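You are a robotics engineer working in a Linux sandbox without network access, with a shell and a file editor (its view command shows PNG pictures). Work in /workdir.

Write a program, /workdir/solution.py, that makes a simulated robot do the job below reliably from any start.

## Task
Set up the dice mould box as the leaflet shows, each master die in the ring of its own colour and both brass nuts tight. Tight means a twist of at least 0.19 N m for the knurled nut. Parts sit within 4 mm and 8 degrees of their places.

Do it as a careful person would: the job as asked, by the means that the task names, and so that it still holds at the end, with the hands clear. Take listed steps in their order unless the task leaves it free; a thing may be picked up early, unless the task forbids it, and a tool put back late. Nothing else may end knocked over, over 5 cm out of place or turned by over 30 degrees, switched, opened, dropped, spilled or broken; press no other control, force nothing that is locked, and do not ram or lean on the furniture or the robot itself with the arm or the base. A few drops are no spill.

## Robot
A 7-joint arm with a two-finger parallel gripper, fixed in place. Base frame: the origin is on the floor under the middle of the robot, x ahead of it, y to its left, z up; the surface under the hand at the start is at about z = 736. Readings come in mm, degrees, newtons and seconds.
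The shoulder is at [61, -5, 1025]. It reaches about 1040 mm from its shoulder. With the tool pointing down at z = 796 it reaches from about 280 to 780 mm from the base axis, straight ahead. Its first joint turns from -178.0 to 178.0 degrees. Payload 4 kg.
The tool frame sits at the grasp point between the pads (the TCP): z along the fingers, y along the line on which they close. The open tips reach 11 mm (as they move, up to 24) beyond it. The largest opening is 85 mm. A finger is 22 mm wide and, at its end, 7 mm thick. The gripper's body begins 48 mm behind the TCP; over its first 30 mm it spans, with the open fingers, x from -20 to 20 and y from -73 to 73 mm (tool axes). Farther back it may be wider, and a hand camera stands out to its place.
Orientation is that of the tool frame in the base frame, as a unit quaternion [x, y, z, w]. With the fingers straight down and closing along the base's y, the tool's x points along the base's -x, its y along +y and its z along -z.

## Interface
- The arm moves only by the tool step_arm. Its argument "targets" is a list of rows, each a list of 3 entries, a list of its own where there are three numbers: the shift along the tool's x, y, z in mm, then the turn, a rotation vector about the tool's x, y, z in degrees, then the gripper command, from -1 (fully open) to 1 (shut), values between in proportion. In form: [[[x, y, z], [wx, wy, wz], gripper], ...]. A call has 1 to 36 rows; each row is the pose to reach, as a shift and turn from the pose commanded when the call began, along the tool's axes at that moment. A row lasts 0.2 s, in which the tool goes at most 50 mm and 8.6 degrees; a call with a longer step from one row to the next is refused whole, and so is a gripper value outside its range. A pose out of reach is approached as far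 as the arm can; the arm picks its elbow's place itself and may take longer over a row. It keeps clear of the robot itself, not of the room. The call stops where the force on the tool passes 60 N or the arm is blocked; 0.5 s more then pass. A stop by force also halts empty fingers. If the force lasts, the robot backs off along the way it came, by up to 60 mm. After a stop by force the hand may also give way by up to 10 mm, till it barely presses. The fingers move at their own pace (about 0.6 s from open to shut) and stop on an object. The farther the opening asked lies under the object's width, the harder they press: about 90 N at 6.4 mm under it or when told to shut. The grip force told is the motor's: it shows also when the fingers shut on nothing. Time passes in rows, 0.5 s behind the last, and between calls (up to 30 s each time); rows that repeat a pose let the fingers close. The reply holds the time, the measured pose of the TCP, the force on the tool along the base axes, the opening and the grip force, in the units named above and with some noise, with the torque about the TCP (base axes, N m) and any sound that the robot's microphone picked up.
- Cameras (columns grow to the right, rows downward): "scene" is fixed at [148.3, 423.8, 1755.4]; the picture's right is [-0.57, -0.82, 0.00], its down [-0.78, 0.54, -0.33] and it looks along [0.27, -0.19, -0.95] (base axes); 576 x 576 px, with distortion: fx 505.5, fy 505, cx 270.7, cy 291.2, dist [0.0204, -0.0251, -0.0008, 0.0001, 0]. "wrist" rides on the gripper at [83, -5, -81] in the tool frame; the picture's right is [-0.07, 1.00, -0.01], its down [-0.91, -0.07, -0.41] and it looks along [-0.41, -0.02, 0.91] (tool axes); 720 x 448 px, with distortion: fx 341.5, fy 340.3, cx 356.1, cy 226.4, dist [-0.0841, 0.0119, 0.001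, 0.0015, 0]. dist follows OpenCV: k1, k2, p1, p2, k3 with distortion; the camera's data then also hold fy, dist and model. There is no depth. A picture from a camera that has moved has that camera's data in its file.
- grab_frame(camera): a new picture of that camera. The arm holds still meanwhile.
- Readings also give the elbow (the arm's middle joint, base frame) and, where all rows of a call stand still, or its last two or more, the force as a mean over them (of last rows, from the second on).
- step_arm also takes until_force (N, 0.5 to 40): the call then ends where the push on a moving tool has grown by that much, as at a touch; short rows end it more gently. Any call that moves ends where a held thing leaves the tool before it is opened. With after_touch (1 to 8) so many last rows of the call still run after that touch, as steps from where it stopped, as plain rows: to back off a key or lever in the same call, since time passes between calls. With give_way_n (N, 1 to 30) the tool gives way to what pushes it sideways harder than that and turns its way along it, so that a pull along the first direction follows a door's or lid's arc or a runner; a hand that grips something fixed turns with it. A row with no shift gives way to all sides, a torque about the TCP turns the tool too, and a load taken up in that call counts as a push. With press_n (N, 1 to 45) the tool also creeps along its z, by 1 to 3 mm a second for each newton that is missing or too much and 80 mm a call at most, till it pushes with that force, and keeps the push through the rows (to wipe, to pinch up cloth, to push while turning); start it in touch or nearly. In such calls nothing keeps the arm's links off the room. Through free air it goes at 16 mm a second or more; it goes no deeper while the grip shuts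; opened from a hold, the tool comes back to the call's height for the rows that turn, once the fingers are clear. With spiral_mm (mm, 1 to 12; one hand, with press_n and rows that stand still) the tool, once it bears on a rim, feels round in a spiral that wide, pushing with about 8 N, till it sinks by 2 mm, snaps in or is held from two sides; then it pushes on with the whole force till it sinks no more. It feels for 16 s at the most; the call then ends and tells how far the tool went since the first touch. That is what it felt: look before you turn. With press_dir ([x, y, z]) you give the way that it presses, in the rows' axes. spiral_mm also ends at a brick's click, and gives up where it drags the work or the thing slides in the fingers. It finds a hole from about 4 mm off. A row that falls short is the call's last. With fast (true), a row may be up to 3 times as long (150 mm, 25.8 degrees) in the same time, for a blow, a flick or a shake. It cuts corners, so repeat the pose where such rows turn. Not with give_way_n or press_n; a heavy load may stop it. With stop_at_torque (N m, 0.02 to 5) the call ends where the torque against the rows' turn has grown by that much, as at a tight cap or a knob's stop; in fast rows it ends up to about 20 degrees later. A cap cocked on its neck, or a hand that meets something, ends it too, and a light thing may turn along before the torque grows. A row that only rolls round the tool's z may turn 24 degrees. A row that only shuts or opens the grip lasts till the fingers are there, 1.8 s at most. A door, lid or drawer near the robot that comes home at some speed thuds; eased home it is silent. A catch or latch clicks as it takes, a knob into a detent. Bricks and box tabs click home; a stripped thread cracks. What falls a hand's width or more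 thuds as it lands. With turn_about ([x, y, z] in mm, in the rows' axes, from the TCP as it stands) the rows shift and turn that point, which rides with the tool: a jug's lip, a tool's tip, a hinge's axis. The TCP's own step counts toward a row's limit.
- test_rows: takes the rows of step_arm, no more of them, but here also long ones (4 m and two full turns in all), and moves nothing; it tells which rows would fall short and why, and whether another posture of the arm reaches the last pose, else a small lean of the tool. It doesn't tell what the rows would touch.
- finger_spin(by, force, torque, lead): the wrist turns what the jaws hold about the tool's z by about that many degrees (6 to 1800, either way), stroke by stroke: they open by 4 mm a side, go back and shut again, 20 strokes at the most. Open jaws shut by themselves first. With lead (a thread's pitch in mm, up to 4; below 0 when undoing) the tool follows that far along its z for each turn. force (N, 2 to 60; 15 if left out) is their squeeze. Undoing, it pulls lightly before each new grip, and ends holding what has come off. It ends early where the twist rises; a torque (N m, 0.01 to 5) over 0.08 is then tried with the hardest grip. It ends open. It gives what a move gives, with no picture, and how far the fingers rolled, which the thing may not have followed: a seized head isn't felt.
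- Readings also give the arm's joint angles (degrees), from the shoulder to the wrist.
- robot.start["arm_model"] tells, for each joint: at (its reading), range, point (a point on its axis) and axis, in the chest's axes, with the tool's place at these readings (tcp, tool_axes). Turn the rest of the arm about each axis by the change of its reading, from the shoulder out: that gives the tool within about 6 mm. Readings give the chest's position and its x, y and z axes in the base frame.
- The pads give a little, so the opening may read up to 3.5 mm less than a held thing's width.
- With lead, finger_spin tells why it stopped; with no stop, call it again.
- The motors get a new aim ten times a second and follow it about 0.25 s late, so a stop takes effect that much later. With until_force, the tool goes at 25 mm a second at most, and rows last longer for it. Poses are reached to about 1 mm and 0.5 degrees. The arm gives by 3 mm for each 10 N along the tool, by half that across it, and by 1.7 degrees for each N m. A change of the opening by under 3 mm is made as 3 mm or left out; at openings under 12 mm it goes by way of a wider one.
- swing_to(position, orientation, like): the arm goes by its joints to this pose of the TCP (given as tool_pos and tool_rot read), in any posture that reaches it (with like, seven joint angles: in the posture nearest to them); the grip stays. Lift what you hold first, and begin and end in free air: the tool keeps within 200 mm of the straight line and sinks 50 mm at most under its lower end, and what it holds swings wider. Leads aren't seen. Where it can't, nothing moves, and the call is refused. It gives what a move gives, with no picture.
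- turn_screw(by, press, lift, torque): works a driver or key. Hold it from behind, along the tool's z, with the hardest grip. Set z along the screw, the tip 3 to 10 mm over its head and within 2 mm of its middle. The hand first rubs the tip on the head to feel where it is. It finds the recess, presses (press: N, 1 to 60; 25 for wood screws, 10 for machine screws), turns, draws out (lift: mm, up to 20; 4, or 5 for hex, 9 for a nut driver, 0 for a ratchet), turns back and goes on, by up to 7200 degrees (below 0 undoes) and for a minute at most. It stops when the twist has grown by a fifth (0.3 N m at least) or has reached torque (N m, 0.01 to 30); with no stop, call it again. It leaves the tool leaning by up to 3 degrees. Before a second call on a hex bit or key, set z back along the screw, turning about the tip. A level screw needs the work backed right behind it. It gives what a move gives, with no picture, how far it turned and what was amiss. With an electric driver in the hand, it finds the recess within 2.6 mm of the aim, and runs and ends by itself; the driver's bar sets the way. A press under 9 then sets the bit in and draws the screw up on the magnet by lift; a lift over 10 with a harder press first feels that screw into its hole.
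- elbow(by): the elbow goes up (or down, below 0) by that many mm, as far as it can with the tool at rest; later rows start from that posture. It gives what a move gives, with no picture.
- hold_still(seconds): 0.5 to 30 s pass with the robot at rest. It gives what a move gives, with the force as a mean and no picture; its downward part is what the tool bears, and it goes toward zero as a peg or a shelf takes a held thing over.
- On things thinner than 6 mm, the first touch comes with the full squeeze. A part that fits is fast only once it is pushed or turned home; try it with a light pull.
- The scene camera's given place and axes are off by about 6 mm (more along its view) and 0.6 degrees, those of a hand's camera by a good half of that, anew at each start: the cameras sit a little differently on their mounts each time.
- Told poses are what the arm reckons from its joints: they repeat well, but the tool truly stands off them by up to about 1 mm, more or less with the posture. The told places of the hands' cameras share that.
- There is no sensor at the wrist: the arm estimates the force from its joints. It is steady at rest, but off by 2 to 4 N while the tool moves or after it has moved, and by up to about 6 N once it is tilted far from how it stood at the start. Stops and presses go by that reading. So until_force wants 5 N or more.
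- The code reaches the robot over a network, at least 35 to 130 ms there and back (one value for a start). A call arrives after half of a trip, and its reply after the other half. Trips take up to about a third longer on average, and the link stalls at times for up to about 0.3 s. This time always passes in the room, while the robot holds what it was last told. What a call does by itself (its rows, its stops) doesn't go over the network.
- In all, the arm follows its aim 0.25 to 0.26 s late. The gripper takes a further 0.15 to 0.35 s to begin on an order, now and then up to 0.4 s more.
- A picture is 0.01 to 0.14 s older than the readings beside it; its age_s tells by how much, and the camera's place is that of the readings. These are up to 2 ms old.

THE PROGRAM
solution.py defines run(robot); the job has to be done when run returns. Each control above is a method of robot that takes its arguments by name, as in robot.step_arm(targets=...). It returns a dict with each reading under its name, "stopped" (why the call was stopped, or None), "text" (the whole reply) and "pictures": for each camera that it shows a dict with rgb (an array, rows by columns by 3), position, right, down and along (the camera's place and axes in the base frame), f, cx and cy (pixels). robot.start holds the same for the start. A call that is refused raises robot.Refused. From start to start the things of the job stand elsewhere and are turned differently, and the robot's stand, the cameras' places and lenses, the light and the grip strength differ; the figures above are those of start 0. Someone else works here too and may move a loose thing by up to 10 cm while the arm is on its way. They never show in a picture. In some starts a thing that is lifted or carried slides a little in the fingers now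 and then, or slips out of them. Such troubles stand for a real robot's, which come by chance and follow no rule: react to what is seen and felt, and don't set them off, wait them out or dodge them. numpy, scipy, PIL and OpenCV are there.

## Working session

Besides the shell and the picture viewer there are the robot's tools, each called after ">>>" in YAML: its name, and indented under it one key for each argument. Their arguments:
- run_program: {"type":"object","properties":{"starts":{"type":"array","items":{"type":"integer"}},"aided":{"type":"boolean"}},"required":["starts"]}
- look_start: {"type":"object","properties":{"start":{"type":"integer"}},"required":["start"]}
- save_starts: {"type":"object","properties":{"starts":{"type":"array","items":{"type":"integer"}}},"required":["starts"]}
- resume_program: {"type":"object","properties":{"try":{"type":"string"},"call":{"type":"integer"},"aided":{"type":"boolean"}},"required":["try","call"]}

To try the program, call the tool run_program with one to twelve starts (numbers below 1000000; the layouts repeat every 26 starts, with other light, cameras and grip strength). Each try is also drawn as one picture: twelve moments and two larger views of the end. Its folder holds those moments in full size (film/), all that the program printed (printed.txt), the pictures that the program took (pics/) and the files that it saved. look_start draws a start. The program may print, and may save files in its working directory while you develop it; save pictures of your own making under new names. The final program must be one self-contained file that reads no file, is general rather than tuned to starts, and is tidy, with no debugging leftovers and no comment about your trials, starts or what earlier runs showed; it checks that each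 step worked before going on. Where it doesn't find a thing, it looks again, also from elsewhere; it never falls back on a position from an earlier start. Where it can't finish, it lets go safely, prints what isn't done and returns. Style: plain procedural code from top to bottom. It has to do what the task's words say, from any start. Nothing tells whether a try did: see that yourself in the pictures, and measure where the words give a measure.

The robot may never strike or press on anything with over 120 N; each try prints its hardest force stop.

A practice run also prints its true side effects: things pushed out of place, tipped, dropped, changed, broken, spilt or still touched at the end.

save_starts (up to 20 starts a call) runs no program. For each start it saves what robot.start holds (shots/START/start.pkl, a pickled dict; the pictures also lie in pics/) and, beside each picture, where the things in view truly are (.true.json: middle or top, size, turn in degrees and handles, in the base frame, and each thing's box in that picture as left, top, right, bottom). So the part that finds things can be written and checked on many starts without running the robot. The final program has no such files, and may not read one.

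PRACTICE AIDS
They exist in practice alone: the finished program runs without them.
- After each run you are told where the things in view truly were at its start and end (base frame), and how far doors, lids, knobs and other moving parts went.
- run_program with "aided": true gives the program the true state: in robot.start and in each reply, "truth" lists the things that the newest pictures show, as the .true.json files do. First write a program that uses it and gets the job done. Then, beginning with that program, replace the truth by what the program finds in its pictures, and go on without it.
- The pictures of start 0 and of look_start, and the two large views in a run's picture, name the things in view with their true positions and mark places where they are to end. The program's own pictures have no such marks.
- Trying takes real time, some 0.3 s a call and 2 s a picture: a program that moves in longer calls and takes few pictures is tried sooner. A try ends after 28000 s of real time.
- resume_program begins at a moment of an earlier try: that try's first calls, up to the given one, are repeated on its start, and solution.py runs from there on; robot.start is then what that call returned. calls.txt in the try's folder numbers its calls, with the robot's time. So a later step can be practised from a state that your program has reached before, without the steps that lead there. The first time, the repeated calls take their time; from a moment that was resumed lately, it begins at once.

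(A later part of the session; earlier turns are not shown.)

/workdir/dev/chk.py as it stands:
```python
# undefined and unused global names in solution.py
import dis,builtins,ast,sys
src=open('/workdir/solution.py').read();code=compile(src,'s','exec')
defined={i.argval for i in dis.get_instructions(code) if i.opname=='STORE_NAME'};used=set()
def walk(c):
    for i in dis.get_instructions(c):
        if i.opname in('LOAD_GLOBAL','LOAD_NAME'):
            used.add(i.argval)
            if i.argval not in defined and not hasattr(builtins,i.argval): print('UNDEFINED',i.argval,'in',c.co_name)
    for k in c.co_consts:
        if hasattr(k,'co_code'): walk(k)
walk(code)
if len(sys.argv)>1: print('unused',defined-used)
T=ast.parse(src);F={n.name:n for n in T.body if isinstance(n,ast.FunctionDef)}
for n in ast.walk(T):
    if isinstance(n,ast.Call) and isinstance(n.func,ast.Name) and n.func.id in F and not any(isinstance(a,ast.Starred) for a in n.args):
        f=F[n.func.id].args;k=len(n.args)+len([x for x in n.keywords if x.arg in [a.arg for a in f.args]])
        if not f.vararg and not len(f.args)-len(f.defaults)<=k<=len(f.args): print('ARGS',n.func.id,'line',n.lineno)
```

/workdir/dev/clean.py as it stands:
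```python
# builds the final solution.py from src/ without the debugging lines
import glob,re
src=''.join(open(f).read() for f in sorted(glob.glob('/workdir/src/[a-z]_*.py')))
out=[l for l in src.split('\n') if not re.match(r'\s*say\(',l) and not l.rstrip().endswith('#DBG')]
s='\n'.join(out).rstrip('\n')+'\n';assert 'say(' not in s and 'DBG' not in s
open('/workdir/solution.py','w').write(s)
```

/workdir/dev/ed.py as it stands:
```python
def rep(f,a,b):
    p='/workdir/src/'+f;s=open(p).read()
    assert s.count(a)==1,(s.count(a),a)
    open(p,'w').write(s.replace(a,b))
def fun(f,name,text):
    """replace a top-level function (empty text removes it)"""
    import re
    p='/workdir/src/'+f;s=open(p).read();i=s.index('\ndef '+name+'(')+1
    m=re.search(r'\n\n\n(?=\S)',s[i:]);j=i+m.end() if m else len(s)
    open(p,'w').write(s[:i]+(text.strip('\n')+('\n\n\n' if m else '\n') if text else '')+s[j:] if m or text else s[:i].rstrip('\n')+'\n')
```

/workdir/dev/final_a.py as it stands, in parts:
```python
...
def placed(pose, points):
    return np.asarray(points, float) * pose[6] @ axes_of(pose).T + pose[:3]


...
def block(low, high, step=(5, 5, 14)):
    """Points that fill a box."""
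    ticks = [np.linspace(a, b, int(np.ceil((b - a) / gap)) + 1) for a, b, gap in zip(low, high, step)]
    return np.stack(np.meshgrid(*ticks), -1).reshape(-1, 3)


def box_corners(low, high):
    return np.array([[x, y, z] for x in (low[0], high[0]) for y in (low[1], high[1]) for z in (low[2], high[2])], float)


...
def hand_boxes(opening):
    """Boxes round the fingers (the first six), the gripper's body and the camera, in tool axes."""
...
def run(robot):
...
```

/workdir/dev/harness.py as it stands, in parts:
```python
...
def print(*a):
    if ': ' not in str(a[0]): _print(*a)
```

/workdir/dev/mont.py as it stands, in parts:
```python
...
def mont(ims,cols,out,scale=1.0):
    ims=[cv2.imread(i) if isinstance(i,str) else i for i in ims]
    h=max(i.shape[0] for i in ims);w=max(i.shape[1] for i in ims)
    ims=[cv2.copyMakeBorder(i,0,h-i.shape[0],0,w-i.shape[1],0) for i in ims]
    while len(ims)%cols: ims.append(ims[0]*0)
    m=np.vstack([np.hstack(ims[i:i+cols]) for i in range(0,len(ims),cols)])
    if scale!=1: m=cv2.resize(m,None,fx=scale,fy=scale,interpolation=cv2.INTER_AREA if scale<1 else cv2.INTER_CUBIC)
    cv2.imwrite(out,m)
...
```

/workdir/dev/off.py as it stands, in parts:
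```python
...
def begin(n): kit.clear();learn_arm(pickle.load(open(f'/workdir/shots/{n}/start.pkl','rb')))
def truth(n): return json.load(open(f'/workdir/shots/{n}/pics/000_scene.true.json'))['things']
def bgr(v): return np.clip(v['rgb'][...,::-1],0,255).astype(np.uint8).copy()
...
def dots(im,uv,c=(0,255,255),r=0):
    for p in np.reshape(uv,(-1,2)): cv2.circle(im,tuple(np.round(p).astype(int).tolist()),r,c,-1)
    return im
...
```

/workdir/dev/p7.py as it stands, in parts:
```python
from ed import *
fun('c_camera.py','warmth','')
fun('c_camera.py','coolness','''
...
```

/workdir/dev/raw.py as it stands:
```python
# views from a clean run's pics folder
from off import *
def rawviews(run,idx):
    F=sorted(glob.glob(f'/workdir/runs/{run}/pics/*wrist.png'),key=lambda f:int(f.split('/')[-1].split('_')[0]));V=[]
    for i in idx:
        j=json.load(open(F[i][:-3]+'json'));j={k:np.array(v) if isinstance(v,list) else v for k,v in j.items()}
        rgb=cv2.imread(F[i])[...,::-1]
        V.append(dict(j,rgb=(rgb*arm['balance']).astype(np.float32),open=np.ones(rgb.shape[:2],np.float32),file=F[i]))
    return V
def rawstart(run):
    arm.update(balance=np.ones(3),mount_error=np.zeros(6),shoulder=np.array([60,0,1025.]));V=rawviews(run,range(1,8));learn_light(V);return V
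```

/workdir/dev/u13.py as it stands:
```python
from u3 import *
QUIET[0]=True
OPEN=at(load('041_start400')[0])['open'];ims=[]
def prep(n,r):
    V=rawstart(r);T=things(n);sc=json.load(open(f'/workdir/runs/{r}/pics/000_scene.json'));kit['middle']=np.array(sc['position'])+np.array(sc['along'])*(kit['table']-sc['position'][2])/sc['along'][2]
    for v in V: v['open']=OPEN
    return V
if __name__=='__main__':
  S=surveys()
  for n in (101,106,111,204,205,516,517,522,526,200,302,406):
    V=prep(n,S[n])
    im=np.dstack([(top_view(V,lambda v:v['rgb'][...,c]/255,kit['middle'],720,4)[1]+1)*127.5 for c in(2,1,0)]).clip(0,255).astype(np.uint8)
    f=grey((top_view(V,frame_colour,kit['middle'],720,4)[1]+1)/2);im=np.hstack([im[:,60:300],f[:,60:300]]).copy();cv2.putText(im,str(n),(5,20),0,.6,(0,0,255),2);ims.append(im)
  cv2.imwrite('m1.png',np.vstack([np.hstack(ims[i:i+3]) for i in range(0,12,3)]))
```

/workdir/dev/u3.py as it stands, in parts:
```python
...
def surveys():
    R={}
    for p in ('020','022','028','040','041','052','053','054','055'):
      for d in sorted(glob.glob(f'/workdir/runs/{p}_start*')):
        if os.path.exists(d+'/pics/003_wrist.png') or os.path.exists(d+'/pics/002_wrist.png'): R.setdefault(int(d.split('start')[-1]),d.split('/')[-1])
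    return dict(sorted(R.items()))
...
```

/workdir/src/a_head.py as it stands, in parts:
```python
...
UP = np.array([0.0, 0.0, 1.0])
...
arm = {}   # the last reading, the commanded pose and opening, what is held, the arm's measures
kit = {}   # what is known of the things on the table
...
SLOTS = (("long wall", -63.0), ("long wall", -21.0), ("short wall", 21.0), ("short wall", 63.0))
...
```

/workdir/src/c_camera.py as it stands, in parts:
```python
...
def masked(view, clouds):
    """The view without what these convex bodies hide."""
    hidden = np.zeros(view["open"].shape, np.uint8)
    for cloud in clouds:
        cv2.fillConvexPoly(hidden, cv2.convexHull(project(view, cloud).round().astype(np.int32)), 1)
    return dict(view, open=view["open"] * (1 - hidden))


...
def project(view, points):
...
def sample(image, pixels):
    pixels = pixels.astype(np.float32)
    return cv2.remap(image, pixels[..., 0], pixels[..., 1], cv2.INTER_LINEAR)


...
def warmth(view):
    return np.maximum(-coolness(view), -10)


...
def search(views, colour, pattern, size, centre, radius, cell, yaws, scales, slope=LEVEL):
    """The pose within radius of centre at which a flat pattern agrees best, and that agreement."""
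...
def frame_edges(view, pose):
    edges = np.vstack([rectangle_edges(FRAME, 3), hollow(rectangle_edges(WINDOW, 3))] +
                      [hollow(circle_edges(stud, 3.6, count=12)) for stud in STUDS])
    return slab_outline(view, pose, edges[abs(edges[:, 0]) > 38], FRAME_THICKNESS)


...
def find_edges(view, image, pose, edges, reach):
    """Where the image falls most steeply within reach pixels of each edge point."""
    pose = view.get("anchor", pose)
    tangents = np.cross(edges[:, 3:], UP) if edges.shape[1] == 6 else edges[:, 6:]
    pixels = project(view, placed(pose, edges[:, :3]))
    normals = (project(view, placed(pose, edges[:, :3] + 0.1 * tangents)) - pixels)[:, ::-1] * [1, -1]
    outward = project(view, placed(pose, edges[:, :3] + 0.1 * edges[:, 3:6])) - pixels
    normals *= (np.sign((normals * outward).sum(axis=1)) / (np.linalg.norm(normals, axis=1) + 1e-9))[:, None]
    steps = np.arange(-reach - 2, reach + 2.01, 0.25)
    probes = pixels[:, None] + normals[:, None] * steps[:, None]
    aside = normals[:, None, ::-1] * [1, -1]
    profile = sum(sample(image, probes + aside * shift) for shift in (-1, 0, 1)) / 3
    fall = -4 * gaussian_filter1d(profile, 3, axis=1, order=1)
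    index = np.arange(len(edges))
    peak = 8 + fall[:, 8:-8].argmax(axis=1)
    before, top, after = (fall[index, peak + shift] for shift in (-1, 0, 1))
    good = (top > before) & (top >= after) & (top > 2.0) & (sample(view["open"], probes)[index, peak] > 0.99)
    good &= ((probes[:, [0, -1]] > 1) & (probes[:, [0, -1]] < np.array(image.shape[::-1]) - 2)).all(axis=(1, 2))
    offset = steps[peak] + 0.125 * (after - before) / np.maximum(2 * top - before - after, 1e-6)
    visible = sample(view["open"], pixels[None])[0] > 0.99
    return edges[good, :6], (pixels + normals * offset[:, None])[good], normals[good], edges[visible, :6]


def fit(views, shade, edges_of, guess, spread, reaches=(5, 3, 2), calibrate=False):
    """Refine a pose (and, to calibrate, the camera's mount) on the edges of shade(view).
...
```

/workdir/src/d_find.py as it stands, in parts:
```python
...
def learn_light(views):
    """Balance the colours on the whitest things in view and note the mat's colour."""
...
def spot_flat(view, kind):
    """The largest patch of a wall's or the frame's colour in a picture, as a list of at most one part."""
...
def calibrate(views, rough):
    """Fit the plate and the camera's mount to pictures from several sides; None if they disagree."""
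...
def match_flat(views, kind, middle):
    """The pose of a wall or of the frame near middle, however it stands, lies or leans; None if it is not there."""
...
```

```bash
cd /workdir/dev; cat >> raw.py <<'E'
def handviews(run,idx,width=85):
    # the same with the hand masked; needs begin(n)
    out=[]
    for v in rawviews(run,idx):
        axes=np.array([v['right'],v['down'],v['along']]).T@arm['camera_axes'].T;pos=v['position']-axes@arm['camera']
        out.append(masked(v,[box_corners(lo-arm['mount_doubt'],hi+arm['mount_doubt'])@axes.T+pos for lo,hi in hand_boxes(width)[:6]]))
    return out
def recalibrate(run):
    n=int(run.split('start')[1]);begin(n);V=handviews(run,range(1,8));learn_light(V);T=truth(n);kit.update(scale=1.,loose=[],fitted=[]);C=handviews(run,range(8,14));scales=np.arange(.85,1.12,.025)
    r,_=search(C[:1],plate_colour,plate_pattern,170,np.r_[T[0]['centre'][:2],758],120,2.5,T[0]['yaw']+np.arange(-30,31,2),scales)
    r,_=search(C[:1],ring_colour,ring_pattern,85,r[:3],7,1,r[5]+np.r_[-3:4,177:184],scales);p=calibrate(C,r)
    kit.update(plate=p,scale=p[6],table=p[2]-18*p[6]);arm['mount_doubt']=1.;return V
E
cat > u15.py <<'E'
from raw import *
r='052_start526';V=recalibrate(r);print(kit['plate'],arm['mount_error'])
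ims=[]
for a,i in ((92,90),(92,95),(97,100),(102,105)):
    W=handviews(r,range(a,a+3));mid=spot_flat(W[0],'frame')[0]['pose'][:3];g=match_flat(W,'frame',mid)
    v=handviews(r,[i],30)[0];pose,share=fit([v],warmth,frame_edges,g,[3,3,.3,0,0,2,0],(7,4,2));print(i,pose-g,share)
    e,px,nm,vis=find_edges(v,warmth(v),pose,frame_edges(v,pose),2);ok=abs(((project(v,placed(pose,e[:,:3]))-px)*nm).sum(1))<1
    im=bgr(v);dots(im,project(v,placed(pose,vis[:,:3])),(0,0,255),2);dots(im,project(v,placed(pose,e[:,:3])),(255,0,0),2);dots(im,px[ok],(0,255,255),2);ims.append(im)
mont(ims,2,'/workdir/m1.png',1)
E
python3 u15.py
```

```text
[575.22 179.57 748.55  -0.01   0.01 -84.82   0.94] [ 4.53  1.89 -8.52 -0.21 -0.13  0.08]
# flat frame [736.92 186.83 739.26   0.48   0.17  97.01] agree 0.75 share 0.91
90 [-0.13 -0.02  0.11  0.    0.    0.09  0.  ] 0.6222222222222222
# flat frame [736.92 186.83 739.26   0.48   0.17  97.01] agree 0.75 share 0.91
95 [-0.07  0.09  0.05  0.    0.    0.07  0.  ] 0.6666666666666666
# flat frame [736.87 186.8  739.03   0.35  -0.09  97.03] agree 0.78 share 0.92
100 [-0.09  0.1   0.09  0.    0.    0.06  0.  ] 0.5862068965517241
# flat frame [736.93 186.84 739.18   0.47   0.08  97.  ] agree 0.79 share 0.97
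105 [-0.57  0.04 -0.01  0.    0.    0.08  0.  ] 0.65625
```

View /workdir/m1.png

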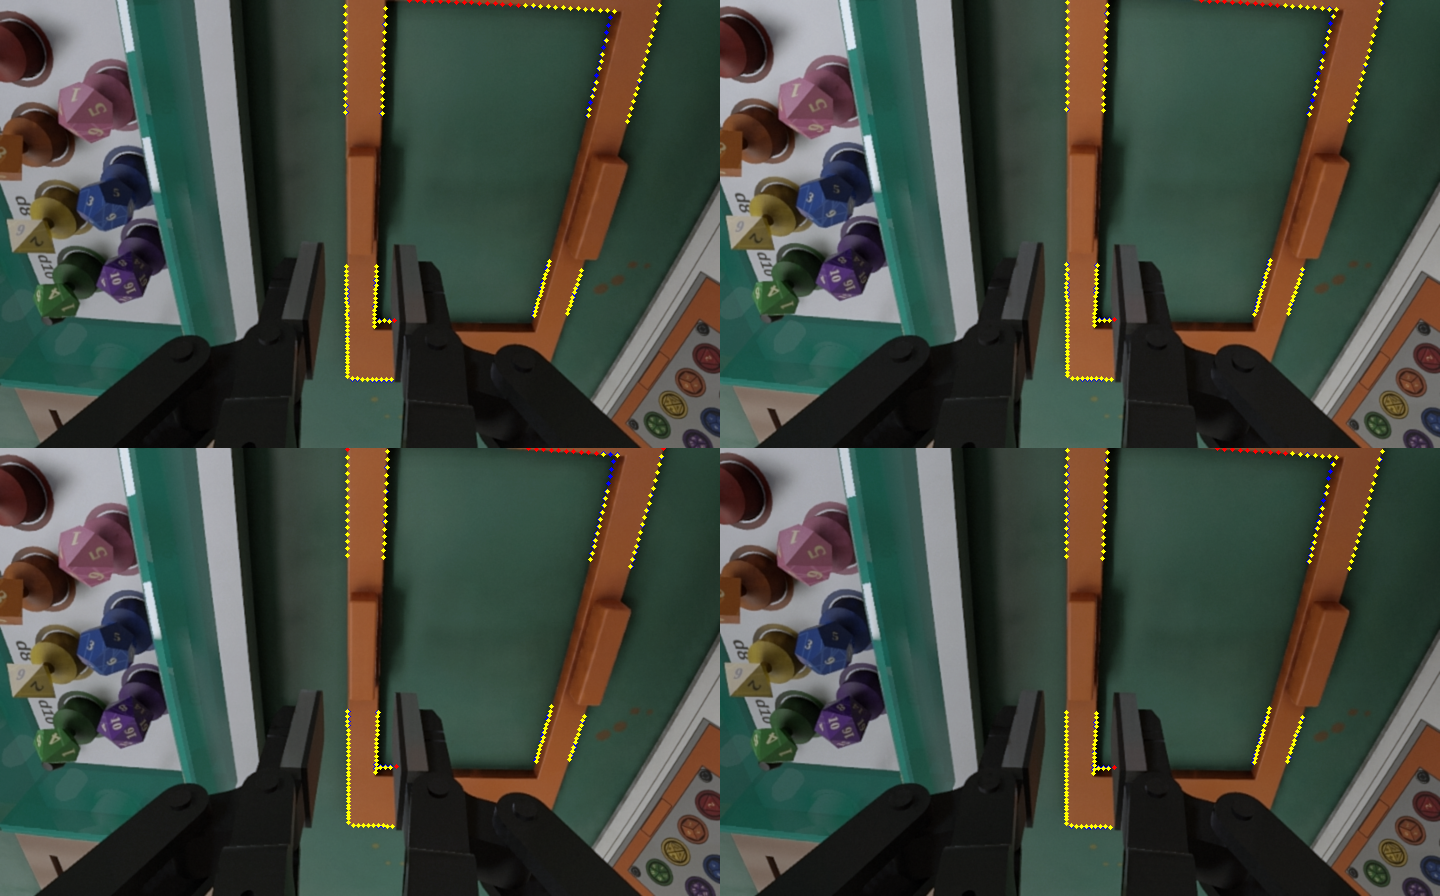

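```bash
cd /workdir/dev; python3 - <<'E'
from ed import *
rep('c_camera.py','''    good = (top > before) & (top >= after) & (top > 2.0) & (sample(view["open"], probes)[index, peak] > 0.99)
    good &= ((probes[:, [0, -1]] > 1) & (probes[:, [0, -1]] < np.array(image.shape[::-1]) - 2)).all(axis=(1, 2))
''','''    inside = ((probes[:, [0, -1]] > 1) & (probes[:, [0, -1]] < np.array(image.shape[::-1]) - 2)).all(axis=(1, 2))
    good = inside & (top > before) & (top >= after) & (top > 2.0) & (sample(view["open"], probes)[index, peak] > 0.99)
''')
rep('c_camera.py','''    visible = sample(view["open"], pixels[None])[0] > 0.99''','''    visible = inside & (sample(view["open"], pixels[None])[0] > 0.99)''')
E
python3 u15.py | grep -v '#'
cat > u16.py <<'E'
# wall colour margins per start
from u13 import *
R=[]
for n,r in surveys().items():
    V=prep(n,r);s=kit['scale']
    rough,sr=search(V,rack_colour,rack_pattern,170,kit['middle']+UP*16*s,550,3,range(0,180,4),[s])
    v=min(rawviews(r,range(12,17)),key=lambda v:np.linalg.norm(project(v,rough[:3])-[360,224]))
    tops,a=search([v],wall_colour,wall_top_pattern,130,placed(rough,UP*44),50,1.5,rough[5]+np.add.outer(range(0,360,90),np.arange(-9,10,1.5)).ravel(),[s*.97,s,s*1.03])
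    _,b=search([v],wall_colour,wall_top_pattern,130,placed(rough,UP*44),50,1.5,tops[5]+np.add.outer((90,180,270),np.arange(-9,10,1.5)).ravel(),[tops[6]])
    P=placed(tops,np.vstack([block((-40,y,0),(40,y,0),(4,1,1)) for k,y in SLOTS]));c=np.median(sample(v['rgb'],project(v,P)[None])[0],axis=0);m=kit['mat_rgb']
    R.append([n,a,a-b,cv2.cvtColor(c[None,None],cv2.COLOR_RGB2HSV)[0,0,0],(c[2]-c[0])/(c[2]+c[0]+10),(m[2]-m[0])/(m[2]+m[0]+10)]);R[-1].append(R[-1][-2]-R[-1][-1])
R=np.array(R)
for j,name in enumerate('score lead hue wall mat diff'.split(),1):
    o=np.argsort(R[:,j]);print(name,[(int(R[i,0]),round(float(R[i,j]),2)) for i in o[[0,1,2,3,len(o)//2,-3,-2,-1]]])
E
python3 u16.py
```

```text
[575.22 179.57 748.55  -0.01   0.01 -84.82   0.94] [ 4.53  1.89 -8.52 -0.21 -0.13  0.08]
90 [-0.13 -0.02  0.11  0.    0.    0.09  0.  ] 0.9551282051282052
95 [-0.07  0.09  0.05  0.    0.    0.07  0.  ] 0.9565217391304348
100 [-0.09  0.1   0.09  0.    0.    0.06  0.  ] 0.8947368421052632
105 [-0.57  0.04 -0.01  0.    0.    0.08  0.  ] 0.9545454545454546
score [(109, 0.57), (520, 0.63), (112, 0.63), (104, 0.64), (108, 0.73), (301, 0.81), (521, 0.81), (527, 0.81)]
lead [(109, 0.14), (404, 0.16), (520, 0.17), (526, 0.17), (204, 0.19), (519, 0.22), (301, 0.23), (527, 0.24)]
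hue [(105, 167.27), (402, 167.43), (524, 167.8), (520, 168.05), (401, 175.57), (516, 181.72), (104, 181.75), (525, 182.67)]
wall [(106, 0.28), (407, 0.28), (102, 0.28), (402, 0.29), (401, 0.34), (104, 0.39), (406, 0.41), (523, 0.42)]
mat [(202, 0.01), (519, 0.02), (401, 0.03), (205, 0.03), (406, 0.08), (405, 0.14), (523, 0.15), (104, 0.18)]
diff [(109, 0.17), (112, 0.18), (106, 0.19), (520, 0.19), (207, 0.25), (300, 0.32), (406, 0.33), (202, 0.36)]
```

```bash
cd /workdir; python3 dev/clean.py; python3 dev/chk.py u; rm -rf src_bak7; cp -r src src_bak7; cp solution.py dev/final_b.py; wc solution.py
```

```text
unused {'run', '__doc__'}
 1784 11666 89400 solution.py
```

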